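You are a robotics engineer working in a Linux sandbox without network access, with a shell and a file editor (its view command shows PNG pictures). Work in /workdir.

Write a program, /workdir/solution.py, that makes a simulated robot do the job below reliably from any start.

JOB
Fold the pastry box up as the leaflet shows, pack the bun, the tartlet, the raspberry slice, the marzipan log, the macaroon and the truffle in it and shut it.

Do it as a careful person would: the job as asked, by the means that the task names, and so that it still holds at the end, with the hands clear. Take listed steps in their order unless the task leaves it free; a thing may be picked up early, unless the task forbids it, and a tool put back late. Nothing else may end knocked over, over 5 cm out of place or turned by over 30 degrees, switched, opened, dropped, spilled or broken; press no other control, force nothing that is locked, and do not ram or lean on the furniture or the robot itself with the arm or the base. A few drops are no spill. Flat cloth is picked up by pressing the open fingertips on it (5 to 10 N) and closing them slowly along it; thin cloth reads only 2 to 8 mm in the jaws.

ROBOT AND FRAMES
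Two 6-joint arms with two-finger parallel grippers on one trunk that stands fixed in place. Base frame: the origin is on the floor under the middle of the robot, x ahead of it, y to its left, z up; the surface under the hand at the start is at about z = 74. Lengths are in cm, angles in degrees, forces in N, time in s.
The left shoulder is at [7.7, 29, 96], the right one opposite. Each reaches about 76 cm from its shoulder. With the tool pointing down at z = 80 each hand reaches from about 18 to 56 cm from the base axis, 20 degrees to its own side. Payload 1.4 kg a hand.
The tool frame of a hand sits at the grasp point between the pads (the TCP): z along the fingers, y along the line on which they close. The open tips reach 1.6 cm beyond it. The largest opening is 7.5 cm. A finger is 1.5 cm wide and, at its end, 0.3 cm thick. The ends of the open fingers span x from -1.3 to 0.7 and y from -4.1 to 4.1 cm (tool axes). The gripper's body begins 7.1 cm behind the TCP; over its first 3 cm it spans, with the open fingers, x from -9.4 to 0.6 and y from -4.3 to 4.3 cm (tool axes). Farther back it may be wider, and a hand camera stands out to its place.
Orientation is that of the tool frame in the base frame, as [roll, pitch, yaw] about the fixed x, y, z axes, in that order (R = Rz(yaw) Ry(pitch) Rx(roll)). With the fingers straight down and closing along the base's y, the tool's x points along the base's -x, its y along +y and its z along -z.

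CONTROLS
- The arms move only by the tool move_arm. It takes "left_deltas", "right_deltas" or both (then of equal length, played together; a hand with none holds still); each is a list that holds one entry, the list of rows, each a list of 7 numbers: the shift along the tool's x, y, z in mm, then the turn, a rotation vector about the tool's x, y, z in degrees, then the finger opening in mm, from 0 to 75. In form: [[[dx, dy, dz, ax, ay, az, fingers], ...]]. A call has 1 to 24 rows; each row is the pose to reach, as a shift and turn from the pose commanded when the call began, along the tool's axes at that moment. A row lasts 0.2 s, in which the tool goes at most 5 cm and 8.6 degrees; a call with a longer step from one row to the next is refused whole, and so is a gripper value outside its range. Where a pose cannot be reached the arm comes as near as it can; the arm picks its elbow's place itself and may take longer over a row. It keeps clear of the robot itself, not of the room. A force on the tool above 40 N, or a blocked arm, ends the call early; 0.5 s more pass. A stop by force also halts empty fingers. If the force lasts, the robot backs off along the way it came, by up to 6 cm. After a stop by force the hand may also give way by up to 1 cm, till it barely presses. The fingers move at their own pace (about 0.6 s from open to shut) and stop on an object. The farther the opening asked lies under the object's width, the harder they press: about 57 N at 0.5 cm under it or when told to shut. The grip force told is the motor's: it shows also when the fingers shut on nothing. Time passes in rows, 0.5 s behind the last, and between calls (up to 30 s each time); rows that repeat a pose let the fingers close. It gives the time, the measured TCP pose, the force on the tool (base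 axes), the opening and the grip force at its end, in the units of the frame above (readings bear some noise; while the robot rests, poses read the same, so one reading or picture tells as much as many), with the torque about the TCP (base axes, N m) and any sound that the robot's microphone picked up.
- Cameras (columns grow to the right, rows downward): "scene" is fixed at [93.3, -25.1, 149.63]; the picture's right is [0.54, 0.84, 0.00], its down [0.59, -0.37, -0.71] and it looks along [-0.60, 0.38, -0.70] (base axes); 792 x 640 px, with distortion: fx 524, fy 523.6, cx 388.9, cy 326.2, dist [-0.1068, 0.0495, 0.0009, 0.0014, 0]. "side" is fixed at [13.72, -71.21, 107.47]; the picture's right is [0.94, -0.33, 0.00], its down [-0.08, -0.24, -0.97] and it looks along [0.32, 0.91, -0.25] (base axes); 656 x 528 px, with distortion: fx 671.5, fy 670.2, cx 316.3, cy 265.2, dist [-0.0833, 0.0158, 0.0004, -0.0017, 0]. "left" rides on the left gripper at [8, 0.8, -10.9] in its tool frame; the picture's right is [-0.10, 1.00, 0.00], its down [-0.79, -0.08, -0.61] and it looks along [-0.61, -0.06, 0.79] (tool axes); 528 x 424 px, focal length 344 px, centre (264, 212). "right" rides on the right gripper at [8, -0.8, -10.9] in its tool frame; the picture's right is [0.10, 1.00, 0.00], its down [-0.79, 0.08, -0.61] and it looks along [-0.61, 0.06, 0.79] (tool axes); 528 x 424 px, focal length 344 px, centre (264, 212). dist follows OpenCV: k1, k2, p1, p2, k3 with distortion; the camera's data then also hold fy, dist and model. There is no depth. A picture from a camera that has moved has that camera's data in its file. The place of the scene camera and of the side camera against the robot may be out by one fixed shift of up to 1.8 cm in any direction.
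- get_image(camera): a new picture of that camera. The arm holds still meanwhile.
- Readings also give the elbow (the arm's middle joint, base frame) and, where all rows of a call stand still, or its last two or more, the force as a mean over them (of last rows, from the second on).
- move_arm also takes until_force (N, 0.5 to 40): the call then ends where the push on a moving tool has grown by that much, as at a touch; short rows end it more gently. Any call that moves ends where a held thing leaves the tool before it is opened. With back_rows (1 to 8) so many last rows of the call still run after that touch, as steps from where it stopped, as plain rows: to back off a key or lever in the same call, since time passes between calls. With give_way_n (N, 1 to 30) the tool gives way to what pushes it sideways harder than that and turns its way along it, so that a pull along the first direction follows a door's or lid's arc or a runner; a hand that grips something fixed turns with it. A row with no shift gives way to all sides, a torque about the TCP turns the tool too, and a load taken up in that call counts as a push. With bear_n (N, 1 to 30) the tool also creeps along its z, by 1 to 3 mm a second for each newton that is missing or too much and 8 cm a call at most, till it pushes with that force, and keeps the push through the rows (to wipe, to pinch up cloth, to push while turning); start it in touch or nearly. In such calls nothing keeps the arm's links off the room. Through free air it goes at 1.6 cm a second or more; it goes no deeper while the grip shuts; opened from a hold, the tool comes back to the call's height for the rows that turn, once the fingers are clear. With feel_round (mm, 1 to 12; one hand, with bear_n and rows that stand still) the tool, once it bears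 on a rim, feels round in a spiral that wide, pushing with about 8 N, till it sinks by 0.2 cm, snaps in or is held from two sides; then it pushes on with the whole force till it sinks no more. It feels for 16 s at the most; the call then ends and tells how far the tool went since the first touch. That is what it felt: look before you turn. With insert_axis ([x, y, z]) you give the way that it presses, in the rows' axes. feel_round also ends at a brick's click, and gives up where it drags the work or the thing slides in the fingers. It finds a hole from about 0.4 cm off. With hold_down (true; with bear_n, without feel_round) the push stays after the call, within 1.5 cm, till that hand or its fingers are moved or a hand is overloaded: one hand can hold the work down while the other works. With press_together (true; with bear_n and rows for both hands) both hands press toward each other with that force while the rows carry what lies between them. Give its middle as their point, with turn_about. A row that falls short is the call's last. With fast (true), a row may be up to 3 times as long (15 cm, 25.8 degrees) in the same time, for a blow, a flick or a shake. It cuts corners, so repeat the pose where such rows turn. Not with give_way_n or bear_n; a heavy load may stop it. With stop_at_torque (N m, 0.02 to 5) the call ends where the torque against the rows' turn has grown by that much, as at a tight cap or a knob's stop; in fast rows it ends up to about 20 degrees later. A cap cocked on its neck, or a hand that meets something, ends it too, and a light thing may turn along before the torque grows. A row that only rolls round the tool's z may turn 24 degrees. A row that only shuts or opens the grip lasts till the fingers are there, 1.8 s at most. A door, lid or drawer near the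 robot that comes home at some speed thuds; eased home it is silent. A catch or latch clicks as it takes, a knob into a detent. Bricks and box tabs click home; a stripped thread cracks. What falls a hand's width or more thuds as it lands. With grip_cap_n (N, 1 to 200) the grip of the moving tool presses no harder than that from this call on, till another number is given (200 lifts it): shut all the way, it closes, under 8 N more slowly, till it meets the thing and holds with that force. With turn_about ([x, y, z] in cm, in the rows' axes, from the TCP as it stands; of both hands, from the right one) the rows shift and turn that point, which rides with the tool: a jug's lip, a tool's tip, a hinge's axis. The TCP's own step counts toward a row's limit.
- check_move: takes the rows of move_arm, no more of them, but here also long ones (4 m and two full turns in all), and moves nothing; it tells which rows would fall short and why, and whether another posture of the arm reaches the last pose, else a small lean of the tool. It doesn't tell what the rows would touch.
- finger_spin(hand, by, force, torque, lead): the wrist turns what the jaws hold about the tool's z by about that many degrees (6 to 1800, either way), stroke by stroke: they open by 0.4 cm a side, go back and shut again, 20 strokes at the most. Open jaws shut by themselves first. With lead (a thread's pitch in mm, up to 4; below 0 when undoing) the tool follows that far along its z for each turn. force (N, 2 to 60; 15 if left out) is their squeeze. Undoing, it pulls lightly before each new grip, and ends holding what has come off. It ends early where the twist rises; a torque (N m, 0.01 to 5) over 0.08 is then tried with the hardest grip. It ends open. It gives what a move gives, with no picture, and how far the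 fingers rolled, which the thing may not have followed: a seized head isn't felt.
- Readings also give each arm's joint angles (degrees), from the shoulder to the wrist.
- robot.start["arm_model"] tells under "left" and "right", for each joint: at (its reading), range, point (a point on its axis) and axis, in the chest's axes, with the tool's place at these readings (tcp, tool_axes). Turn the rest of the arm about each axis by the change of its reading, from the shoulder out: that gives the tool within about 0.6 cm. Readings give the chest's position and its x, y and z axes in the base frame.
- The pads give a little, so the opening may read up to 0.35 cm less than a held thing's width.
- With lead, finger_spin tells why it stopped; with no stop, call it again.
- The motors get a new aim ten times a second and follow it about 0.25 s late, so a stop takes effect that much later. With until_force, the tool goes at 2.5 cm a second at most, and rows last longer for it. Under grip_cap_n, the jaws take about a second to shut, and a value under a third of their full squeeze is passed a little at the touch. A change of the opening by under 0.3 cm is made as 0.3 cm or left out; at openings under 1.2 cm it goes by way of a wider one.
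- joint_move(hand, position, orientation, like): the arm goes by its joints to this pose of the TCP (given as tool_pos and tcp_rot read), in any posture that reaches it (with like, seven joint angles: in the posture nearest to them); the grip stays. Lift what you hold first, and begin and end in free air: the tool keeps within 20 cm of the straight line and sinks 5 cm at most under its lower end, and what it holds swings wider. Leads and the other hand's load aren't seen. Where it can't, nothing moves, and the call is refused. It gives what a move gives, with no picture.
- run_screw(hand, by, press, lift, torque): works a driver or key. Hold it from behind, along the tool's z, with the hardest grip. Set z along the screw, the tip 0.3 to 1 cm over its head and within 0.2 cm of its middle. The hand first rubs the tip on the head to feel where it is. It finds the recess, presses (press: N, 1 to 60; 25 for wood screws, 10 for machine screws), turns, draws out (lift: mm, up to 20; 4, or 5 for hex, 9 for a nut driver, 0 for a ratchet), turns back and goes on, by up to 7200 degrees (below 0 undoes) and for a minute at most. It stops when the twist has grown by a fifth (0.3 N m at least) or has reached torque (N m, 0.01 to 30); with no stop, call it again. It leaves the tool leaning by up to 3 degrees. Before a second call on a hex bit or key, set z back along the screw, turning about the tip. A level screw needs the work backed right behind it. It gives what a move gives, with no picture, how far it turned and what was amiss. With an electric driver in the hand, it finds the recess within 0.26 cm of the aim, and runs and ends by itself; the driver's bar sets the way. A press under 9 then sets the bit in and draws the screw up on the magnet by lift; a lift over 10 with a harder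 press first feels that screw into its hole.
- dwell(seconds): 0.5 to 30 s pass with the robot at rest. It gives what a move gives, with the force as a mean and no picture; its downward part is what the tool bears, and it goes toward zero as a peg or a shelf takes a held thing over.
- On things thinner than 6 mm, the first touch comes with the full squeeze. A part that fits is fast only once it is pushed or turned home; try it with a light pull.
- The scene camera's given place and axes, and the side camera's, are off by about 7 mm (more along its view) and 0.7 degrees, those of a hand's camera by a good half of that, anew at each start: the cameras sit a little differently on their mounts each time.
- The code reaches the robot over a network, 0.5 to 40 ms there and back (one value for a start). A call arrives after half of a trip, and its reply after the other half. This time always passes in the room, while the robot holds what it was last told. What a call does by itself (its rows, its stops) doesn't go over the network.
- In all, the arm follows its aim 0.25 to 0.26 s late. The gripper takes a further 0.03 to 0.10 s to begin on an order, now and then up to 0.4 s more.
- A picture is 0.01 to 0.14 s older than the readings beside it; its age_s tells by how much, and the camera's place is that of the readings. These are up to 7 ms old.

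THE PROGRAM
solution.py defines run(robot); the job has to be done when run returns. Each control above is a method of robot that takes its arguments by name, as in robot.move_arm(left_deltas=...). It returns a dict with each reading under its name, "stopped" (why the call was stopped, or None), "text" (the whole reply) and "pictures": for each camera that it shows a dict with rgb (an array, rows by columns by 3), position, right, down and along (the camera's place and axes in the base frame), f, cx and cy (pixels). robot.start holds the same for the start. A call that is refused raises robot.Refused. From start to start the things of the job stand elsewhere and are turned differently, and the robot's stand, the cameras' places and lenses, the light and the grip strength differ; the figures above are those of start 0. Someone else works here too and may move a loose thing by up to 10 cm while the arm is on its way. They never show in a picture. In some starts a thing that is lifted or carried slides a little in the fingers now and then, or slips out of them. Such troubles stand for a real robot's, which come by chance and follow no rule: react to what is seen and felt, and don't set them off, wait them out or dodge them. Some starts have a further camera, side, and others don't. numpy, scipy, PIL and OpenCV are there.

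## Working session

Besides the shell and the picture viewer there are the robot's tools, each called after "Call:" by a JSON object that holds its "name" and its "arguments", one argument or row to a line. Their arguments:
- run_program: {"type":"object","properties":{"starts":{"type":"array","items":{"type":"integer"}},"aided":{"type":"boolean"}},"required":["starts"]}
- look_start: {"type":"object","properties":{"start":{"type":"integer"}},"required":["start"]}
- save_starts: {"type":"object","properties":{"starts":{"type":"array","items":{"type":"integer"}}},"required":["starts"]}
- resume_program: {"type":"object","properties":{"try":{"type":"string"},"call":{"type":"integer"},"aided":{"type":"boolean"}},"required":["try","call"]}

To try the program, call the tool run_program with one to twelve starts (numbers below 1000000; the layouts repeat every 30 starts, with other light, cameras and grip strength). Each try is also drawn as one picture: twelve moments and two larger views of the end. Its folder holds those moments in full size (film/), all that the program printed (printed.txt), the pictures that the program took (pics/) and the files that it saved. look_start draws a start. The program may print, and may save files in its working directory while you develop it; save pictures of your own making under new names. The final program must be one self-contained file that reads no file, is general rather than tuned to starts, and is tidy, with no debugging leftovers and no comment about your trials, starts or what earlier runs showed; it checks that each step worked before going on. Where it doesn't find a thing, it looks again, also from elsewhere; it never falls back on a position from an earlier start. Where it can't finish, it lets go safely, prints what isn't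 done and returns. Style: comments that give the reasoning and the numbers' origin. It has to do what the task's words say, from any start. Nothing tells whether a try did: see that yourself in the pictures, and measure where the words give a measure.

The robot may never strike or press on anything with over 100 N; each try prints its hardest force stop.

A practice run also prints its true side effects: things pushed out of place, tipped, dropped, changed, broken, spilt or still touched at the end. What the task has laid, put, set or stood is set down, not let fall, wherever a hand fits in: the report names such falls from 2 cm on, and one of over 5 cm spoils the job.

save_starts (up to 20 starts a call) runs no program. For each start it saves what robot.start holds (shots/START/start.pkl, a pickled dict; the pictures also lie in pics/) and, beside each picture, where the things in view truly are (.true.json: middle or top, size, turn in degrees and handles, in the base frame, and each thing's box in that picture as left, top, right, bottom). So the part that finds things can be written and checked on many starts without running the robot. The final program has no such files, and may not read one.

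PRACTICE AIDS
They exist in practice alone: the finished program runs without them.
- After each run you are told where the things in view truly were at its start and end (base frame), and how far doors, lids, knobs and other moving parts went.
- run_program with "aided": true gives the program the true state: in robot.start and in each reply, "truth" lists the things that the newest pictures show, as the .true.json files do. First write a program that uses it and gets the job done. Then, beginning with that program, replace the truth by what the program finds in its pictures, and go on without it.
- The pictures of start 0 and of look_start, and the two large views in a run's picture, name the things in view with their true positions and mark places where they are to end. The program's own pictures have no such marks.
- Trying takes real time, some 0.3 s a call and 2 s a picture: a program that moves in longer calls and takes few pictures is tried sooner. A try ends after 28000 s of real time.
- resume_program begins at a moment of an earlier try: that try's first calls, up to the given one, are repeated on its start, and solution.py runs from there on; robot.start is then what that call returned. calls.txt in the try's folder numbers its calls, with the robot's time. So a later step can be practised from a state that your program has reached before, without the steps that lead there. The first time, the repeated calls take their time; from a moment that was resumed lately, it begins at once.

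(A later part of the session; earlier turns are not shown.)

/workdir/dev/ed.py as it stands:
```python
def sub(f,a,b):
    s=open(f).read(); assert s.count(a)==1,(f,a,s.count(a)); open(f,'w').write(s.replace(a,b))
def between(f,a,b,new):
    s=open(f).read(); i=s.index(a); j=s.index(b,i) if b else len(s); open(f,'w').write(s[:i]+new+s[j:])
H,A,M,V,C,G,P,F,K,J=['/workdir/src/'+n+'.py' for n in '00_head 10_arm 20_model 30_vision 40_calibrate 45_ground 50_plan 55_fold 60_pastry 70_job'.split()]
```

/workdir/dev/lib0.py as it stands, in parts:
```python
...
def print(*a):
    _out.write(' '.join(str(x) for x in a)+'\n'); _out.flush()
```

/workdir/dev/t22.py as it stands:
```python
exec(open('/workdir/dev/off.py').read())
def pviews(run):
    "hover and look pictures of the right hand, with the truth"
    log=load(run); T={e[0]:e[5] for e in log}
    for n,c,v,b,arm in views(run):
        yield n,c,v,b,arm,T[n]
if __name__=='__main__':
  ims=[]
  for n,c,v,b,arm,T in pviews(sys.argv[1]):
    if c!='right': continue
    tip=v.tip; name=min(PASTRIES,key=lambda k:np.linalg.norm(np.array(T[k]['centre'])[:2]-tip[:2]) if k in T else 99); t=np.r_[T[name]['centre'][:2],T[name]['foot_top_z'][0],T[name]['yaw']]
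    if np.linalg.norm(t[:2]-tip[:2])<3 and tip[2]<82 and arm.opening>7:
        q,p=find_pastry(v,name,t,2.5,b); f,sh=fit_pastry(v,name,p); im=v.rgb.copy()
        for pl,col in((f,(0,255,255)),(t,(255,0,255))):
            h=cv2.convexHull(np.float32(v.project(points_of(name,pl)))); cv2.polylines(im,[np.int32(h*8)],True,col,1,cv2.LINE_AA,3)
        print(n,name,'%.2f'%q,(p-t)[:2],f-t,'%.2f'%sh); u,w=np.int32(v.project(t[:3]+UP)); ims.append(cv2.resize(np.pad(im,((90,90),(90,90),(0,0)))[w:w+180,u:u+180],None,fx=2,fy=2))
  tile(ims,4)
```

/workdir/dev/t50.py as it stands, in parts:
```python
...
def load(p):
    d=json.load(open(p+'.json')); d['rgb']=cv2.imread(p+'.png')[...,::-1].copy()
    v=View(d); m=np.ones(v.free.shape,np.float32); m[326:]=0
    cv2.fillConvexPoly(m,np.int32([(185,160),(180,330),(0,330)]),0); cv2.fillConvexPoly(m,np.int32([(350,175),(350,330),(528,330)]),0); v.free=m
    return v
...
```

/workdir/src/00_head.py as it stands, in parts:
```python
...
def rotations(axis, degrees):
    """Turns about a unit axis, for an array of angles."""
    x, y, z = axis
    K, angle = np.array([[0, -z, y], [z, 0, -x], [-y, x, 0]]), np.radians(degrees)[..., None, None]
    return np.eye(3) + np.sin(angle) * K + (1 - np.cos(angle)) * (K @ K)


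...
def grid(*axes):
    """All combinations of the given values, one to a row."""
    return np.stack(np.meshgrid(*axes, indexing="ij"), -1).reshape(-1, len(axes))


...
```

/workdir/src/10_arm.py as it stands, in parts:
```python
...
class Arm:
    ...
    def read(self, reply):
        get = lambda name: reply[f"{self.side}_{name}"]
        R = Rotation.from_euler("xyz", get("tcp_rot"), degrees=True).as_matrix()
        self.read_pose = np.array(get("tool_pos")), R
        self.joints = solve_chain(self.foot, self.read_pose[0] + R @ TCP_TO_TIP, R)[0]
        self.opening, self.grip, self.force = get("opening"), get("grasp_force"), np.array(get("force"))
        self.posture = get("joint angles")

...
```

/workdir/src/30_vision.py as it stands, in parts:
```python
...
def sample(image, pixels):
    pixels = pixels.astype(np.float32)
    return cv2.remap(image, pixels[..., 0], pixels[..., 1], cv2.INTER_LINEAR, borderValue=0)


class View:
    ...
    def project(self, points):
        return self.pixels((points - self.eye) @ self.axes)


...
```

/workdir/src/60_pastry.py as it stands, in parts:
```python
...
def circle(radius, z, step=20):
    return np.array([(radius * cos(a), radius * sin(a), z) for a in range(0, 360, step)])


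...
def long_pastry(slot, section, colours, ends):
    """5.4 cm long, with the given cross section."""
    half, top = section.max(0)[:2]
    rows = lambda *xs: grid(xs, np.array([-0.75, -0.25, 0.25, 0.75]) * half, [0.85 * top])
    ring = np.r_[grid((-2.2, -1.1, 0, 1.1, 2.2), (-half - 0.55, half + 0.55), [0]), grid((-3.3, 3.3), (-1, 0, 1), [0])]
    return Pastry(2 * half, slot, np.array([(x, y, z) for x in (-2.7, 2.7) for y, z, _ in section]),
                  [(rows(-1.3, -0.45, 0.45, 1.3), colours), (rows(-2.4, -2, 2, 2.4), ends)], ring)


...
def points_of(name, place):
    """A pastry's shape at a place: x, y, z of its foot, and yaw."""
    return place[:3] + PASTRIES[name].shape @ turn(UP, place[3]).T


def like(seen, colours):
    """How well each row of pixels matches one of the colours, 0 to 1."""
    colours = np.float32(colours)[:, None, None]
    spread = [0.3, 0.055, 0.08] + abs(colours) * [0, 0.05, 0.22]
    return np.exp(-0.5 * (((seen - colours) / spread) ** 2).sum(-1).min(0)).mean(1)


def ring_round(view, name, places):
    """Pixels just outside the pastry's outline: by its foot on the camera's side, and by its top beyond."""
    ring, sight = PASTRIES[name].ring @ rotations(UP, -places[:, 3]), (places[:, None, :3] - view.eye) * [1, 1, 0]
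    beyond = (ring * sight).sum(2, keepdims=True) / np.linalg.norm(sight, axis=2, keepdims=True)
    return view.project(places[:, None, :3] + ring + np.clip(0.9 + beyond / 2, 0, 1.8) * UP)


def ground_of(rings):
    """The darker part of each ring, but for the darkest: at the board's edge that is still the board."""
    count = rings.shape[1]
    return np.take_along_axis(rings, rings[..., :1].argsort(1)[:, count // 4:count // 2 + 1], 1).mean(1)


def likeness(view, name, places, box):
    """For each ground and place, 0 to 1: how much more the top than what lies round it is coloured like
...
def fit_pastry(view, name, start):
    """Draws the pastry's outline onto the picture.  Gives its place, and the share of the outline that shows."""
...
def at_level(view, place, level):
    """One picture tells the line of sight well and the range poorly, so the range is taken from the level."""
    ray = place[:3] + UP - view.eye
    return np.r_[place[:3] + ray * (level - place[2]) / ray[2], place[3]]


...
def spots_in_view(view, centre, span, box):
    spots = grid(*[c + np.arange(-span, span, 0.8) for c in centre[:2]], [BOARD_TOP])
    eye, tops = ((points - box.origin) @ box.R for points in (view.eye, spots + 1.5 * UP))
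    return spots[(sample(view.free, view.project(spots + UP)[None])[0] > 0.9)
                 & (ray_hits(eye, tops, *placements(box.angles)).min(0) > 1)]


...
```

```bash
cd /workdir; python - <<'E'
import pickle,glob,numpy as np,collections
rows=collections.defaultdict(list)
for f in sorted(glob.glob('runs/08[12]*/log.pkl')):
    L=pickle.load(open(f,'rb')); s=f.split('start')[1][:2]; out=[]
    for i,e in enumerate(L):
        if e[1]=='move_arm' and e[2].get('grip_cap_n')==3.5:
            g=[]
            for e2 in L[i:i+9]:
                if e2[1]!='move_arm': continue
                if e2 is not e and e2[2].get('right_deltas',[[[1]*7]])[0][-1][6]>0: break
                g.append(e2[3]['right_grasp_force'])
            out.append('%.1f>%.1f'%(g[0],max(g)))
    full=max(e[3].get('left_grasp_force',0) for e in L)
    print(s,'full %.0f'%full,*out)
E
```

```text
33 full 54 6.7>6.7 5.0>5.0 7.4>7.4 7.3>7.4 6.4>7.5 2.9>2.9
38 full 53 1.7>3.7 4.4>4.9 3.2>4.0 6.4>6.4 2.6>3.4 5.6>5.6 4.8>7.0 4.9>5.2
39 full 56 4.0>6.3 2.4>3.5 2.2>2.2 2.3>2.5 3.8>4.0 2.0>8.7 2.8>3.2
40 full 57
41 full 56 6.9>6.9 10.4>10.4 5.6>5.6 7.8>7.8 4.4>4.9 5.5>5.5
42 full 61 5.9>12.2 2.9>2.9 3.0>3.8 5.3>5.6 2.5>3.3 5.3>5.8
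43 full 59 4.4>4.4 4.3>4.3 4.0>4.0 5.5>5.9 6.4>6.5 5.0>5.1 5.3>5.3
44 full 61 3.2>3.2 3.7>4.8 3.9>4.4 5.9>5.9 6.1>6.1 7.4>8.1 1.8>2.6 2.0>2.6 2.6>4.2 2.9>3.0 5.4>6.2
48 full 52 4.6>4.6 4.5>4.7 4.9>5.0 2.9>2.9 3.9>4.1 2.9>3.1
53 full 61 8.1>8.1 4.1>10.0 5.4>5.4 5.8>5.9 2.4>2.4 4.3>4.3 5.1>5.1
54 full 57 4.2>5.5 4.4>4.9 2.6>3.0 4.9>5.1 4.4>5.0 5.1>5.6
56 full 52 4.1>4.1 3.1>3.6 2.4>6.8 5.5>6.4 2.3>2.4 4.7>4.7
60 full 58 1.3>3.3 2.4>2.8 3.9>4.2 4.1>4.5 3.1>3.1 4.9>5.5
61 full 51
62 full 61 3.8>3.8 4.3>4.3 3.1>3.1 4.3>4.3 3.7>3.9 6.1>6.2
64 full 56 10.4>10.4 3.6>3.6 2.8>3.5 2.1>2.8 5.8>6.2 3.5>3.5
65 full 56
66 full 54 4.6>5.8 4.1>4.3 2.4>2.7 2.4>6.9 5.7>5.7 4.6>5.0 5.2>5.6
67 full 54 4.2>4.2 4.7>5.1 3.6>3.7 5.6>6.0 3.2>4.0 5.7>6.0
70 full 57
75 full 58 6.4>6.4 6.4>6.4 5.9>5.9 4.5>5.0 2.7>44.9 15.0>15.0 4.8>5.4 5.4>5.4 5.1>5.4
76 full 54 5.3>5.3 4.3>4.3 6.5>6.5 4.7>4.9 7.0>7.0 6.7>6.7 4.8>10.6 3.5>4.6 4.5>4.8
77 full 55 7.8>7.8 2.8>3.4 3.1>3.1 5.0>5.0 6.3>6.6 4.9>5.3
79 full 55 5.2>28.1 2.1>4.4 4.6>4.6 19.6>19.6 7.2>7.3 4.5>4.5 5.3>5.9
```

Call:
{"name": "resume_program", "arguments": {
  "try": "088_start1021",
  "call": 773
}}

```text
start 1021: the program ran to its end; ended at 1898 s after 0 calls; force stops 0; side effects: none; picture: runs/094_start1021/film.png
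truly, at the start (base frame, cm): pastry box middle [43.3, 36.1, 74.1], turned -12.0 degrees; bun middle [59.8, -12.9, 75.8], turned -172.0 degrees; pastry box inside top [43.3, 36.3, 74.3], turned -12.0 degrees; tartlet middle [50.3, -14.3, 75.6], turned -172.0 degrees; raspberry slice middle [58.5, -4.5, 75.7], turned -172.0 degrees; marzipan log middle [49.1, -5.9, 75.9], turned -172.0 degrees; macaroon middle [57.3, 3.9, 75.9], turned -172.0 degrees; truffle middle [47.8, 2.5, 75.9], turned -172.0 degrees; pastry box left front ear middle [29.8, 28.0, 74.1], turned to -0.0 degrees (shut 90.0, open 0.0); pastry box wall top middle [40.5, 23.1, 74.1], turned to -0.0 degrees (shut 90.0, open 0.0); pastry box front wall middle [41.1, 25.8, 74.1], turned to -0.0 degrees (shut 90.0, open 0.0); pastry box inner wall middle [40.0, 20.5, 74.1], turned to -0.0 degrees (shut 90.0, open 0.0); pastry box left side middle [32.0, 38.5, 74.1], turned to 0.0 degrees (shut 90.0, open 0.0); pastry box right front ear middle [52.4, 23.2, 74.1], turned to -0.0 degrees (shut 90.0, open 0.0); pastry box right side middle [54.6, 33.7, 74.1], turned to 0.0 degrees (shut 90.0, open 0.0); pastry box left back ear middle [34.2, 48.8, 74.1], turned to 0.0 degrees (shut 90.0, open 0.0)
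truly, at the end (base frame, cm): pastry box middle [36.0, 16.1, 74.1], turned 2.0 degrees; bun middle [31.8, 18.8, 75.3], turned -99.0 degrees; pastry box inside top [36.0, 16.3, 74.3], turned 2.0 degrees; tartlet middle [32.0, 12.8, 75.1], turned -99.0 degrees; raspberry slice middle [37.1, 13.2, 75.2], turned -89.0 degrees; marzipan log middle [51.5, -13.6, 75.9], turned -159.0 degrees; macaroon middle [57.3, 3.9, 75.9], turned -172.0 degrees; truffle middle [47.8, 2.5, 75.9], turned -172.0 degrees; pastry box lid flap middle [35.4, 36.2, 90.8], turned to 80.2 degrees (shut 90.0, open 0.0); pastry box left lid wing middle [26.8, 31.1, 84.8], turned to 90.2 degrees (shut 90.0, open 0.0); pastry box lid middle [35.5, 32.6, 83.4], turned to 7.2 degrees (shut 90.0, open 0.0); pastry board middle [53.8, -5.2, 74.4], turned -172.0 degrees; pastry box right lid wing middle [44.3, 31.7, 84.8], turned to 89.0 degrees (shut 90.0, open 0.0); pastry box wall top middle [36.2, 8.3, 79.0], turned to 81.0 degrees (shut 90.0, open 0.0); pastry box left back ear middle [29.3, 23.8, 76.6], turned to 90.0 degrees (shut 90.0, open 0.0); pastry box back wall middle [35.7, 26.0, 75.8], turned to 43.6 degrees (shut 90.0, open 0.0)
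truly, parts that move: pastry box left front ear turns from 90 (shut) to 0 (open) degrees: -0 at the start, -0 to -0 on the way, -0 at the end; pastry box wall top turns from 90 (shut) to 0 (open) degrees: -0 at the start, -0 to 81 on the way, 81 at the end; pastry box front wall turns from 90 (shut) to 0 (open) degrees: -0 at the start, -0 to 89.5 on the way, 89.5 at the end; pastry box inner wall turns from 90 (shut) to 0 (open) degrees: -0 at the start, -0 to 98.1 on the way, 98.1 at the end; pastry box left side turns from 90 (shut) to 0 (open) degrees: 0 at the start, 0 to 89.6 on the way, 89.6 at the end; pastry box right front ear turns from 90 (shut) to 0 (open) degrees: -0 at the start, -0 to -0 on the way, -0 at the end; pastry box right side turns from 90 (shut) to 0 (open) degrees: 0 at the start, 0 to 88.7 on the way, 88.7 at the end; pastry box left back ear turns from 90 (shut) to 0 (open) degrees: 0 at the start, 0 to 90 on the way, 90 at the end
{'right_tool_pos': [45.78, -15.57, 95.06], 'right_tcp_rot': [179.4, 29.5, -158.6], 'right_force': [0.7, 1.0, -1.7], 'right_opening': 7.49, 'right_grasp_force': 0.2}
```

```bash
cd /workdir; python - <<'E'
import pickle,glob,numpy as np,collections
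rows=collections.defaultdict(list)
N=['bun','tartlet','raspberry slice','marzipan log','macaroon','truffle']
for f in sorted(glob.glob('runs/08[12]*/log.pkl')):
    L=pickle.load(open(f,'rb')); s=f.split('start')[1][:2]
    for i,e in enumerate(L):
        if e[1]=='move_arm' and e[2].get('grip_cap_n')==3.5:
            p=np.array(e[3]['right_tool_pos']); T=e[5]
            n=min((n for n in N if n in T),key=lambda n:np.linalg.norm(np.array(T[n]['centre'])[:2]-p[:2]))
            g=[]
            for e2 in L[i:i+9]:
                if e2[1]!='move_arm': continue
                if e2 is not e and e2[2].get('right_deltas',[[[1]*7]])[0][-1][6]>0: break
                g.append((e2[3]['right_opening'],e2[3]['right_grasp_force']))
            g=[x for k,x in enumerate(g) if k==0 or abs(x[0]-g[k-1][0])>.05 or abs(x[1]-g[k-1][1])>1]
            rows[n].append((g[0][1],'%s:'%s+'>'.join('%.2f/%.1f'%x for x in g)))
for n in N: print(n,*[r for _,r in sorted(rows[n])],'\n')
E
ls dev; cat dev/x9.py
```

```text
bun 60:4.56/1.3>4.21/3.2 38:4.46/1.7>4.14/3.7 79:4.45/2.1>4.10/4.1 39:4.56/2.4>4.20/3.0 44:4.37/3.2>4.33/1.7 62:4.40/3.8>4.35/2.2 39:4.40/4.0>1.46/0.0>0.00/6.1 56:4.38/4.1>4.33/2.4 54:4.39/4.2>4.01/5.5 67:4.25/4.2 43:4.38/4.3>4.33/2.3 76:4.35/4.3>2.42/0.0>0.05/0.0 43:4.40/4.4>1.47/0.1>0.00/0.1 48:4.41/4.6>4.35/2.2 66:4.39/4.6>3.99/5.3 79:4.22/5.2>1.06/0.1>0.00/28.1>0.00/26.8 76:4.43/5.3>2.53/0.1 42:4.43/5.9>4.36/2.6>4.27/12.2 75:4.39/5.9>4.33/2.2 75:4.41/6.4>1.45/0.1>0.00/3.4 75:4.43/6.4>1.22/0.0>0.02/0.0 76:4.29/6.5>4.22/3.0 33:4.56/6.7>4.14/3.5 41:4.24/6.9>4.19/3.7 77:4.30/7.8>4.20/3.1 53:4.50/8.1>4.06/4.5 64:4.25/10.4>4.10/3.1 

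tartlet 39:4.85/2.2 60:4.84/2.4 77:4.80/2.8 42:4.84/2.9 56:4.83/3.1 38:4.75/3.2 64:4.76/3.6>4.76/2.5 44:4.77/3.7 44:4.77/3.9 43:4.77/4.0 53:4.76/4.1>2.31/0.1>0.00/8.4>0.00/10.0 66:4.77/4.1 62:4.78/4.3 38:4.77/4.4 54:4.79/4.4 48:4.74/4.5 75:4.79/4.5 79:4.75/4.6 67:4.77/4.7 76:4.77/4.7 33:4.75/5.0 53:4.75/5.4 41:4.76/10.4>4.65/7.3>4.68/6.0 

raspberry slice 39:2.86/2.3 56:2.85/2.4>2.48/6.8 66:2.83/2.4 66:2.88/2.4>2.58/6.2 38:2.79/2.6 54:2.79/2.6 75:3.04/2.7>0.00/44.5 64:2.77/2.8 42:2.77/3.0>2.77/2.7 62:2.78/3.1 77:2.78/3.1 67:2.82/3.6 60:2.71/3.9 48:2.70/4.9 43:2.64/5.5 41:2.70/5.6>2.68/4.3 53:2.63/5.8 44:2.63/5.9 44:2.63/6.1 38:2.66/6.4>2.64/4.9 76:2.72/7.0>2.66/4.6 33:2.58/7.4 75:2.88/15.0>2.52/8.0>2.52/6.4 79:2.74/19.6>2.39/7.0 

marzipan log 44:2.55/1.8 64:2.54/2.1 53:2.54/2.4 48:2.52/2.9 39:2.49/3.8 60:2.50/4.1 62:2.48/4.3 75:2.50/4.8 54:2.50/4.9 77:2.48/5.0 42:2.48/5.3 56:2.35/5.5>2.45/6.3 38:2.45/5.6 67:2.45/5.6 66:2.48/5.7 43:2.46/6.4 76:2.43/6.7 79:2.43/7.2 33:2.44/7.3 44:2.44/7.4 41:2.47/7.8>2.44/5.8 

macaroon 39:3.64/2.0>3.45/8.7 44:3.66/2.0 56:3.50/2.3 42:3.55/2.5 44:3.63/2.6>3.63/4.2>3.63/2.9 60:3.64/3.1 67:3.56/3.2 76:3.34/3.5 62:3.54/3.7 48:3.57/3.9 53:3.58/4.3 41:3.54/4.4 54:3.57/4.4>3.57/3.9 79:3.57/4.5 66:3.57/4.6 38:3.57/4.8>3.38/6.8 76:3.30/4.8>0.00/10.2 43:3.59/5.0 75:3.57/5.4 64:3.39/5.8 77:3.36/6.3 33:3.37/6.4>3.37/7.5 

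truffle 39:3.15/2.8 33:3.14/2.9 44:3.15/2.9 48:3.15/2.9 64:3.16/3.5 76:3.09/4.5 56:3.10/4.7 38:3.10/4.9 60:3.09/4.9 77:3.08/4.9 53:3.08/5.1 54:3.09/5.1 75:3.09/5.1 66:3.07/5.2 42:3.08/5.3>3.08/4.7 43:3.08/5.3 79:3.08/5.3 44:3.07/5.4 41:3.09/5.5 67:3.07/5.7 62:3.08/6.1 

build.py
build2.py
cal1.py
cal2.py
cal3.py
cals.py
cmds.py
draw.py
dv.py
e1.py
e10.py
e11.py
e2.py
e3.py
e4.py
e5.py
e6.py
e7.py
e8.py
e9.py
ed.py
feas.py
feas2.py
fitk.py
fr.py
kin0.py
l.sh
lag.py
latch.py
lib0.py
lib1.py
lib2.py
lk.py
locks.py
looks.py
mont.py
off.py
old_30_vision.py
old_50_fold.py
old_60_pastry.py
old_xlib.py
p2.py
pdata.py
pics.py
pinches.py
pload.py
rect0.py
rect1.py
rect2.py
s.sh
stops.py
sum.py
t1.py
t10.py
t11.py
t12.py
t13.py
t14.py
t15.py
t16.py
t17.py
t18.py
t19.py
t2.py
t20.py
t21.py
t22.py
t23.py
t24.py
t25.py
t26.py
t27.py
t28.py
t29.py
t3.py
t30.py
t31.py
t32.py
t33.py
t34.py
t35.py
t36.py
t37.py
t38.py
t39.py
t4.py
t40.py
t41.py
t5.py
t50.py
t6.py
t7.py
t8.py
t9.py
top.py
top2.py
vis0.py
wrap.py
wrapl.py
x1.py
x10.py
x11.py
x12.py
x13.py
x2.py
x3.py
x4.py
x5.py
x6.py
x7.py
x8.py
x9.py
x_shut057.py
x_tuck046.py
xlib.py
def main(job): stages(job,'pack','shut')
```

```bash
cd /workdir; ls /tmp/pd | wc -l; cat dev/pload.py dev/pdata.py | cut -c1-260; cat > dev/t51.py <<'E'
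exec(open('/workdir/dev/t50.py').read().split("if __name__")[0])
box=Box((36,16,0)); tiles=[]
for s,n,c,yaw in((1021,803,(51.5,-13.6),21),(1021,809,(51.5,-13.6),21),(1046,851,(47,-3.1),61),(1046,857,(47,-3.1),61),(1046,863,(47,-3.1),61)):
    v=load(f'runs/088_start{s}/pics/{n}_right'); name='marzipan log'
    near=np.array([*c,74.8,yaw])+grid(*[np.arange(-3,3.1,.25)]*2,[0],(-6,0,6)); sc=likeness(v,name,near,box); g,k=np.unravel_index(sc.argmax(),sc.shape)
    p,shown=fit_pastry(v,name,near[k]); print(s,n,sc.max().round(2),near[k],p.round(1),round(shown,2))
    pl=p[None]; ring=sample(v.colours,ring_round(v,name,pl)); print('  ground',ground_of(ring).round(2))
    for q,col in PASTRIES[name].patches:
        sk=sample(v.colours,v.project(pl[:,None,:3]+q@rotations(UP,-pl[:,3])))-((ground_of(ring)-GROUNDS[0])*[1,.4,.4])[:,None]
        print('  ',like(sk,col).round(2),sk[0].reshape(4,4,3).mean(1).round(2).tolist())
    im=cv2.resize(v.rgb[...,::-1],None,fx=2,fy=2)
    for q,col in((near[k],(0,255,255)),(p,(255,0,255))): cv2.polylines(im,[cv2.convexHull(np.int32(2*v.project(points_of(name,q))+.5))],True,col,1)
    for u in ring_round(v,name,pl)[0]: cv2.circle(im,tuple(np.int32(2*u)),2,(0,0,255),-1)
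    tiles.append(im[:400,400:700])
cv2.imwrite('/tmp/m.png',np.hstack(tiles))
E
python dev/t51.py
```

```text
215
exec(open('/workdir/dev/off.py').read())
def pdata(which=lambda t:True):
    for f in sorted(glob.glob('/tmp/pd/*.pkl')):
        if not which(f.split('/')[-1][:-4]): continue
        tag,pic,eye,axes,free,bp,ang,P,vis=pickle.load(open(f,'rb'))
        v=View(pic,None,(),(eye,axes)); v.free=np.unpackbits(free).reshape(v.rgb.shape[:2]).astype(np.float32)
        yield tag,v,Box(bp,ang),P,vis
# pastry pictures with truth -> /tmp/pd/TAG.pkl : (tag, picture, eye, axes, free, box place, angles, {name: place}, visible)
exec(open('/workdir/dev/t22.py').read().split("if __name__")[0])
os.makedirs('/tmp/pd',exist_ok=True); N=0
def add(tag,v,b,T,boxes=None):
    global N
    P={}
    for n in PASTRIES:
        if n not in T: continue
        t=np.r_[T[n]['centre'][:2],T[n]['foot_top_z'][0],T[n]['yaw']]
        if t[2]<75.2: P[n]=t
    vis={n:t for n,t in P.items() if sample(v.free,v.project(t[:3]+circle(PASTRIES[n].width/2+.8,1.2))[None]).min()>.9 and (t[:3]-v.eye)@v.axes[:,2]>5}
    if b is not None and b.angles['left side']>45:
        vis={n:t for n,t in vis.items() if np.isinf(np.where((h:=ray_hits((v.eye-b.origin)@b.R,(t[:3]+circle(1.5,1.9,60)-b.origin)@b.R,*placements(b.angles)))<1,h,np.inf)).all()}
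    if not vis: return
    pic=dict(v.picture)
    if boxes is not None:
        d=[]
        for n in vis:
            if n in boxes:
                u=v.project(points_of(n,P[n])); bx=np.array(boxes[n]).reshape(2,2)
                if abs((bx[1]-bx[0])-(u.max(0)-u.min(0))).max()<8: d.append(bx.mean(0)-.5-(u.max(0)+u.min(0))/2)
        if not d: return
        d=np.median(d,0); pic['cx']+=d[0]; pic['cy']+=d[1]; vis={n:t for n,t in vis.items() if n in boxes}
    else:
        d=[(p-P[n])[:2] for n in vis for p in [find_pastries(v,P[n],3,b).get(n)] if p is not None and np.linalg.norm((p-P[n])[:2])<2.5]
        if d: add.shift=np.median(d,0)
        P={n:t+np.r_[add.shift,0,0] for n,t in P.items()}
    pickle.dump((tag,pic,v.eye,v.axes,np.packbits(v.free>.5),b.place,dict(b.angles),P,list(vis)),open(f'/tmp/pd/{tag}.pkl','wb')); N+=1
add.shift=np.zeros(2)
for run in sys.argv[1:]:
  if run=='starts':
    for s in [*range(30),*range(100,140)]:
        st=start(s); A=[Arm(h,st) for h in('left','right')]; T=truths(s); b=tbox(T)
        B=lambda c:{t['name']:t['box'] for t in json.load(open(f'/workdir/shots/{s}/pics/000_{c}.true.json'))['things'] if 'box' in t}
        add(f's{s}r',View(st['pictures']['right'],A[1],A[:1]),b,T,B('right')); add(f's{s}s',View(st['pictures']['scene'],None,A),b,T,B('scene'))
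  else:
    S={e[0]:e[4] for e in load(run)}
    for n,c,v,b,arm,T in pviews(run):
        if c=='right' and arm.opening>7 and S[n] and S[n]['angles']['back wall']>20: add(f'{run.split("start")[-1]}:{n}',v,Box(S[n]['place'],S[n]['angles']),T)
print(N)
1021 803 0.3 [ 52.  -12.1  74.8  27. ] [ 51.7 -12.9  74.8  22.3] 0.82
  ground [[4.71 0.06 0.13]]
   [0.66] [[0.15, 0.02, 0.26], [0.51, -0.15, 0.5], [0.54, -0.15, 0.49], [0.54, -0.15, 0.48]]
   [0.14] [[-0.66, 0.31, 0.32], [-0.38, 0.25, 0.27], [0.55, -0.14, 0.46], [0.25, -0.06, 0.42]]
1021 809 0.28 [ 52.5  -12.85  74.8   27.  ] [ 51.8 -12.9  74.8  22.1] 0.81
  ground [[4.62 0.06 0.13]]
   [0.65] [[0.2, 0.0, 0.26], [0.49, -0.15, 0.49], [0.51, -0.15, 0.49], [0.52, -0.15, 0.48]]
   [0.16] [[-0.62, 0.31, 0.29], [-0.34, 0.24, 0.25], [0.54, -0.14, 0.46], [0.21, -0.05, 0.43]]
1046 851 0.29 [46.75 -4.1  74.8  61.  ] [46.8 -4.1 74.3 60.1] 0.91
  ground [[4.43 0.06 0.2 ]]
   [0.52] [[0.22, -0.0, 0.38], [0.51, -0.17, 0.51], [0.5, -0.17, 0.52], [0.5, -0.15, 0.48]]
   [0.44] [[-0.49, 0.22, 0.2], [-0.08, 0.17, 0.22], [0.2, 0.02, 0.28], [0.36, 0.1, 0.15]]
1046 857 0.28 [46.75 -5.35 74.8  55.  ] [46.3 -5.  74.8 57.6] 0.8
  ground [[4.49 0.07 0.19]]
   [0.48] [[0.0, 0.08, 0.27], [0.43, -0.16, 0.51], [0.46, -0.16, 0.51], [0.49, -0.16, 0.5]]
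   [0.18] [[-0.85, 0.27, 0.26], [-0.8, 0.27, 0.3], [0.24, -0.02, 0.36], [0.12, 0.06, 0.23]]
1046 863 0.27 [46.75 -4.35 74.8  55.  ] [46.8 -4.2 74.4 59.4] 0.88
  ground [[4.46 0.07 0.19]]
   [0.51] [[0.2, -0.01, 0.39], [0.48, -0.17, 0.53], [0.51, -0.16, 0.51], [0.47, -0.13, 0.47]]
   [0.41] [[-0.5, 0.24, 0.21], [-0.06, 0.16, 0.24], [0.14, 0.03, 0.26], [0.39, 0.11, 0.17]]
```

View /tmp/m.png

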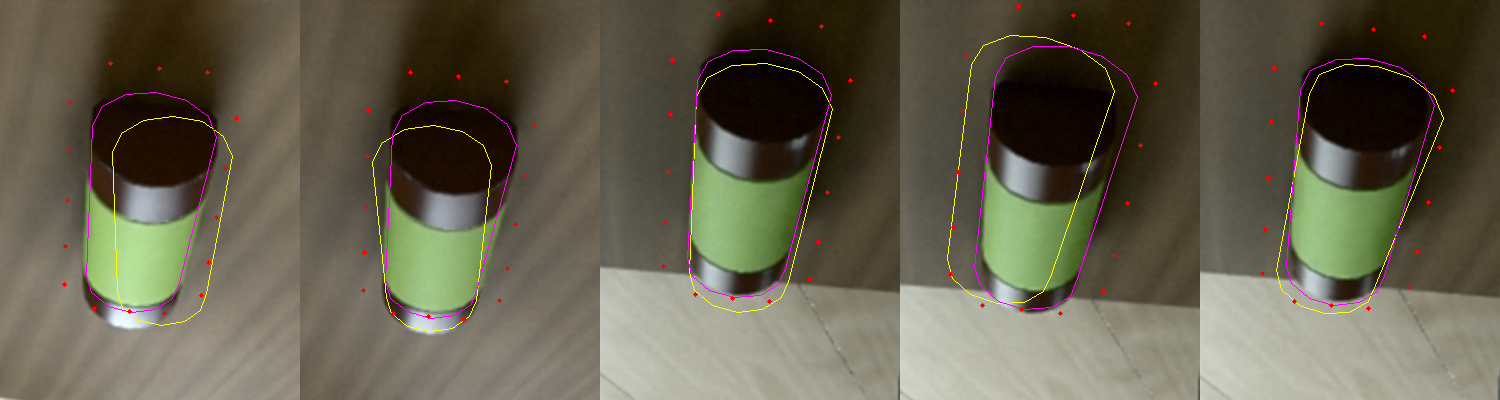

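```bash
cd /workdir; python dev/t28.py | cut -c1-230 | grep -A2 -E "^(raspb|marzi)" | grep -v '^--' | head -8; python - <<'E'
exec(open('dev/ed.py').read())
between(K,'def candidates(','def spots_in_view(','''def refine(view, name, spot, yaws, box):
    """The place by this spot, with one of these yaws, that looks most like the pastry, and how sure that is."""
    near = np.r_[spot[:3], 0] + grid(*[np.linspace(-1, 1, 9)] * 2, [0], yaws)
    odds = likeness(view, name, near, box)
    ground, best = np.unravel_index(odds.argmax(), odds.shape)
    place, shown = fit_pastry(view, name, at_level(view, near[best], LEVELS[ground]))
    return odds.max() * shown, name, at_level(view, place, LEVELS[ground])


def candidates(view, name, spots, box):
    """The three likeliest places among these spots.  Glare on a glaze can hide which way a long pastry
    lies, so its outline is tried in every direction."""
    long, found = name in LONG, []
    places = np.concatenate([np.c_[spots, np.full(len(spots), yaw)] for yaw in ((0, 60, 120) if long else [0])])
    scores = likeness(view, name, places, box).max(0) if len(places) else [0]
    while len(found) < 3 and max(scores) > 0.1:
        spot, sectors = places[scores.argmax()], np.arange(0, 180, 6).reshape(6, -1) if long else [[0]]
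        found.append(max((refine(view, name, spot, yaws, box) for yaws in sectors), key=lambda option: option[0]))
        scores[np.linalg.norm((places - spot)[:, :2], axis=1) < 3.5] = 0
    return found


''')
E
echo; python dev/t28.py | cut -c1-230| grep -E -A2 "^(raspb|marzi)" | grep -v '^--'| head -6;  python dev/t50.py | grep best
```

```text
raspb hand  65 med 0.72 low 0.04/s104r 0.25/58:942 0.36/s128r 0.39/58:963 0.44/56:874 | false 0.10/56:866/40,-15 0.09/s22r/45,-19 0.05/14:769/40,-10 0.05/41:731/46,23
raspb scene 43 med 0.69 low 0.13/s23s 0.31/s20s 0.32/s121s 0.41/s2s 0.48/s127s | false 0.11/s114s/54,-9 0.06/s136s/36,-22 0.05/s103s/62,-24 0.04/s132s/42,-13
      err med 0.18 1.7/s104r 1.2/58:904 0.6/56:874 yaw [(45, 's104r'), (9, '58:942'), (7, 's128r'), (5, 's136r')] beaten []
marzi hand  74 med 0.41 low 0.11/41:745 0.14/41:709 0.20/s127r 0.23/s107r 0.25/s119r | false 
marzi scene 41 med 0.33 low 0.14/s105s 0.16/s122s 0.18/s8s 0.22/s135s 0.23/s4s | false 
      err med 0.17 1.2/58:904 0.8/58:942 0.7/s128r yaw [(73, '41:745'), (26, '41:709'), (7, '58:782'), (7, '58:776')] beaten []
macar hand  43 med 0.55 low 0.00/58:942 0.00/58:963 0.00/s104r 0.20/59:842 0.34/s128r | false 0.32/s120r/42,-46 0.16/s14r/29,11 0.14/58:873/box 0.13/58:836/box

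raspb hand  65 med 0.72 low 0.16/s104r 0.36/s128r 0.40/58:963 0.44/s107r 0.49/56:893 | false 0.11/s130r/38,-4 0.10/s22r/45,-19 0.09/56:881/43,-10 0.05/14:769/40,-10
raspb scene 43 med 0.69 low 0.23/s23s 0.31/s20s 0.35/s121s 0.41/s2s 0.51/s115s | false 0.28/s130s/40,-10 0.26/s133s/62,-24 0.11/s114s/54,-9 0.09/s27s/63,-24
      err med 0.18 1.9/s104r 1.2/58:904 0.5/14:751 yaw [(7, 's128r'), (5, 's136r'), (5, 's101r'), (4, 's133r')] beaten []
marzi hand  74 med 0.41 low 0.16/41:745 0.20/s127r 0.23/41:709 0.25/s19r 0.27/58:963 | false 
marzi scene 41 med 0.33 low 0.14/s105s 0.16/s122s 0.19/s8s 0.22/s135s 0.25/s4s | false 
      err med 0.18 1.2/41:745 1.2/58:904 0.8/58:942 yaw [(18, 's11r'), (14, 's107r'), (13, '41:709'), (11, 's137r')] beaten []
  best 0.32 0 [ 52.1 -13.   74.8  48. ] [(np.float64(0.18), 'marz', [51.8, -12.9, 74.8, 18.4]), (np.float64(0.15), 'truf', [49.9, -13.7, 74.0, 0.0])]
  best 0.34 0 [ 52.1 -13.   74.8  48. ] [(np.float64(0.19), 'marz', [51.9, -12.9, 74.8, 18.0]), (np.float64(0.02), 'maca', [50.6, -17.2, 74.8, 0.0]), (np.float64(0.18), 'truf', [49.9, -13.8, 74.0, 0.0])]
  best 0.29 0 [46.8 -4.9 74.8 78. ] [(np.float64(0.26), 'marz', [46.6, -4.5, 74.8, 60.1])]
  best 0.29 0 [ 46.8  -4.1  74.8 150. ] [(np.float64(0.26), 'marz', [46.6, -4.6, 74.8, 61.7]), (np.float64(0.0), 'maca', [42.1, -4.7, 74.8, 0.0]), (np.float64(0.1), 'truf', [45.1, -6.6, 74.8, 0.0])]
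  best 0.32 0 [ 46.8  -4.1  74.8 126. ] [(np.float64(0.21), 'marz', [46.7, -4.5, 74.8, 56.6]), (np.float64(0.0), 'maca', [42.3, -4.4, 74.8, 0.0]), (np.float64(0.04), 'truf', [44.7, -5.9, 74.8, 0.0])]
```

```bash
cd /workdir; python - <<'E'
exec(open('dev/ed.py').read())
sub(K,'''    half, top = section.max(0)[:2]
    rows = lambda *xs: grid(xs, np.array([-0.75, -0.25, 0.25, 0.75]) * half, [0.85 * top])
''','''    half, top = section.max(0)[:2]
    across, upper = np.array([-0.7, -0.25, 0.25, 0.7]) * half, np.unique(section[section[:, 1] > 0.4 * top], axis=0)
    rows = lambda *xs: np.array([(x, y, np.interp(y, *upper.T[:2])) for x in xs for y in across])
''')
sub(K,'''    place, shown = fit_pastry(view, name, at_level(view, near[best], LEVELS[ground]))
    return odds.max() * shown, name''','''    place, shown = fit_pastry(view, name, at_level(view, near[best], LEVELS[ground]))
    return odds.max() * shown, name''')
E
python dev/t28.py | cut -c1-230 > /tmp/o1; grep -E -A2 "^(raspb|marzi)" /tmp/o1| grep -v '^--'| head -6;  python dev/t50.py | grep best | sed 's/np.float64//g'
cat > /tmp/v2.py <<'E'
def candidates(view, name, spots, box):
    long, found = name in LONG, []
    places = np.concatenate([np.c_[spots, np.full(len(spots), yaw)] for yaw in ((0, 60, 120) if long else [0])])
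    scores = likeness(view, name, places, box).max(0) if len(places) else [0]
    while len(found) < 3 and max(scores) > 0.1:
        spot = places[scores.argmax()]
        best = refine(view, name, spot, range(0, 180, 6) if long else [0], box)
        if long:
            other = max((refine(view, name, spot, best[2][3] + off + np.arange(-12, 13, 6), box) for off in range(30, 180, 30)), key=lambda o: o[0])
            if other[0] > 1.3 * best[0]: best = other
        found.append(best)
        scores[np.linalg.norm((places - spot)[:, :2], axis=1) < 3.5] = 0
    return found
E
echo; python dev/t28.py /tmp/v2.py | cut -c1-230 > /tmp/o2; cat /tmp/o2
```

```text
raspb hand  65 med 0.73 low 0.17/s104r 0.22/s128r 0.42/58:963 0.46/56:893 0.46/s107r | false 0.13/56:887/40,-15 0.13/s130r/38,-4 0.09/56:881/43,-10 0.07/41:731/45,22
raspb scene 43 med 0.71 low 0.23/s23s 0.35/s20s 0.40/s121s 0.46/s2s 0.57/s115s | false 0.21/s133s/62,-24 0.04/s3s/53,-5 0.04/s17s/29,-8 0.04/s18s/10,3
      err med 0.18 1.9/s104r 1.2/58:904 0.5/14:751 yaw [(5, 's101r'), (4, 's136r'), (4, 's107r'), (3, 's23r')] beaten []
marzi hand  74 med 0.43 low 0.16/41:745 0.24/41:709 0.26/s19r 0.27/s127r 0.29/s107r | false 
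marzi scene 41 med 0.33 low 0.15/s105s 0.17/s122s 0.19/s8s 0.23/s135s 0.24/s4s | false 
      err med 0.18 1.2/41:745 1.2/58:904 0.8/58:942 yaw [(14, 's107r'), (13, '41:709'), (11, 's137r'), (9, 's101r')] beaten []
  best 0.37 0 [ 52.1 -13.   74.8  48. ] [((0.25), 'marz', [51.7, -13.0, 74.8, 20.9]), ((0.15), 'truf', [49.9, -13.7, 74.0, 0.0])]
  best 0.38 0 [ 52.1 -13.   74.8  48. ] [((0.26), 'marz', [51.7, -13.0, 74.8, 20.9]), ((0.02), 'maca', [50.6, -17.2, 74.8, 0.0]), ((0.18), 'truf', [49.9, -13.8, 74.0, 0.0])]
  best 0.3 0 [ 46.8  -4.1  74.8 120. ] [((0.3), 'marz', [46.6, -4.5, 74.8, 59.5])]
  best 0.29 0 [ 46.8  -4.1  74.8 150. ] [((0.26), 'marz', [46.6, -4.6, 74.8, 59.8]), ((0.0), 'maca', [42.1, -4.7, 74.8, 0.0]), ((0.1), 'truf', [45.1, -6.6, 74.8, 0.0])]
  best 0.32 0 [ 46.8  -4.1  74.8 126. ] [((0.28), 'marz', [46.6, -4.6, 74.8, 59.8]), ((0.0), 'maca', [42.3, -4.4, 74.8, 0.0]), ((0.04), 'truf', [44.7, -5.9, 74.8, 0.0])]

bun hand  49 med 0.50 low 0.28/58:779 0.29/s25r 0.31/58:767 0.31/58:785 0.31/58:773 | false 0.10/s122r/55,-47 0.09/59:842/44,13 0.09/s122r/56,-54 0.08/s105r/45,-39
bun scene 30 med 0.49 low 0.31/s7s 0.31/s119s 0.34/s2s 0.37/s122s 0.40/s134s | false 0.18/s19s/19,-40 0.14/s109s/62,-44 0.14/s115s/14,20 0.11/s139s/70,-35
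      err med 0.19 1.1/s8r 0.6/58:820 0.6/58:942 yaw  beaten []
tartl hand  53 med 0.64 low 0.40/59:805 0.40/s22r 0.42/59:791 0.43/58:805 0.45/56:891 | false 0.06/s111r/27,-58 0.05/s120r/24,-61 0.05/58:931/41,6 0.04/s127r/47,-19
tartl scene 32 med 0.64 low 0.29/s3s 0.46/s104s 0.47/s19s 0.50/s7s 0.55/s139s | false 0.06/s25s/25,1 0.04/s111s/81,-42 0.04/s111s/11,-12 0.04/s103s/76,-42
      err med 0.26 1.2/58:904 1.0/58:836 0.9/s128r yaw  beaten []
raspb hand  65 med 0.73 low 0.17/s104r 0.29/s128r 0.42/58:963 0.46/56:893 0.46/s107r | false 0.13/s130r/38,-4 0.09/56:881/43,-10 0.05/41:757/22,-22 0.05/14:769/40,-10
raspb scene 43 med 0.71 low 0.23/s23s 0.37/s20s 0.40/s121s 0.45/s2s 0.50/s103s | false 0.21/s133s/62,-24 0.14/s101s/39,-33 0.04/s17s/29,-8 0.04/s18s/10,3
      err med 0.18 1.9/s104r 1.2/58:904 0.5/14:751 yaw [(7, 's128r'), (6, 's133r'), (5, 's20r'), (4, 's136r')] beaten []
marzi hand  74 med 0.42 low 0.13/41:745 0.14/41:709 0.20/s127r 0.25/s119r 0.26/s107r | false 
marzi scene 41 med 0.34 low 0.15/s105s 0.17/s122s 0.19/s8s 0.23/s135s 0.24/s114s | false 
      err med 0.17 1.2/58:904 0.8/41:745 0.8/58:942 yaw [(30, '41:745'), (26, '41:709'), (7, '58:782'), (7, '58:764')] beaten []
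macar hand  43 med 0.55 low 0.00/58:942 0.00/58:963 0.00/s104r 0.20/59:842 0.34/s128r | false 0.32/s120r/42,-46 0.16/s14r/29,11 0.14/58:873/box 0.13/58:836/box
macar scene 36 med 0.45 low 0.19/s28s 0.27/s110s 0.28/s136s 0.31/s130s 0.32/s14s | false 0.32/s111s/10,11 0.21/s7s/75,20 0.15/s121s/59,7 0.15/s5s/30,-17
      err med 0.17 1.1/58:931 1.0/s100r 0.9/s128r yaw  beaten ['58:942', '58:963']
truff hand  57 med 0.56 low 0.29/58:963 0.30/59:847 0.30/s19r 0.31/s107r 0.33/s12r | false 0.15/41:733/box 0.13/58:942/box 0.12/41:731/box 0.11/58:891/box
truff scene 43 med 0.60 low 0.35/s137s 0.40/s13s 0.41/s17s 0.41/s103s 0.44/s24s | false 0.18/s122s/55,-15 0.14/s100s/34,4 0.14/s25s/58,-45 0.13/s7s/53,-23
      err med 0.16 1.2/58:949 0.8/s29r 0.8/58:963 yaw  beaten []
69.11419224739075
```

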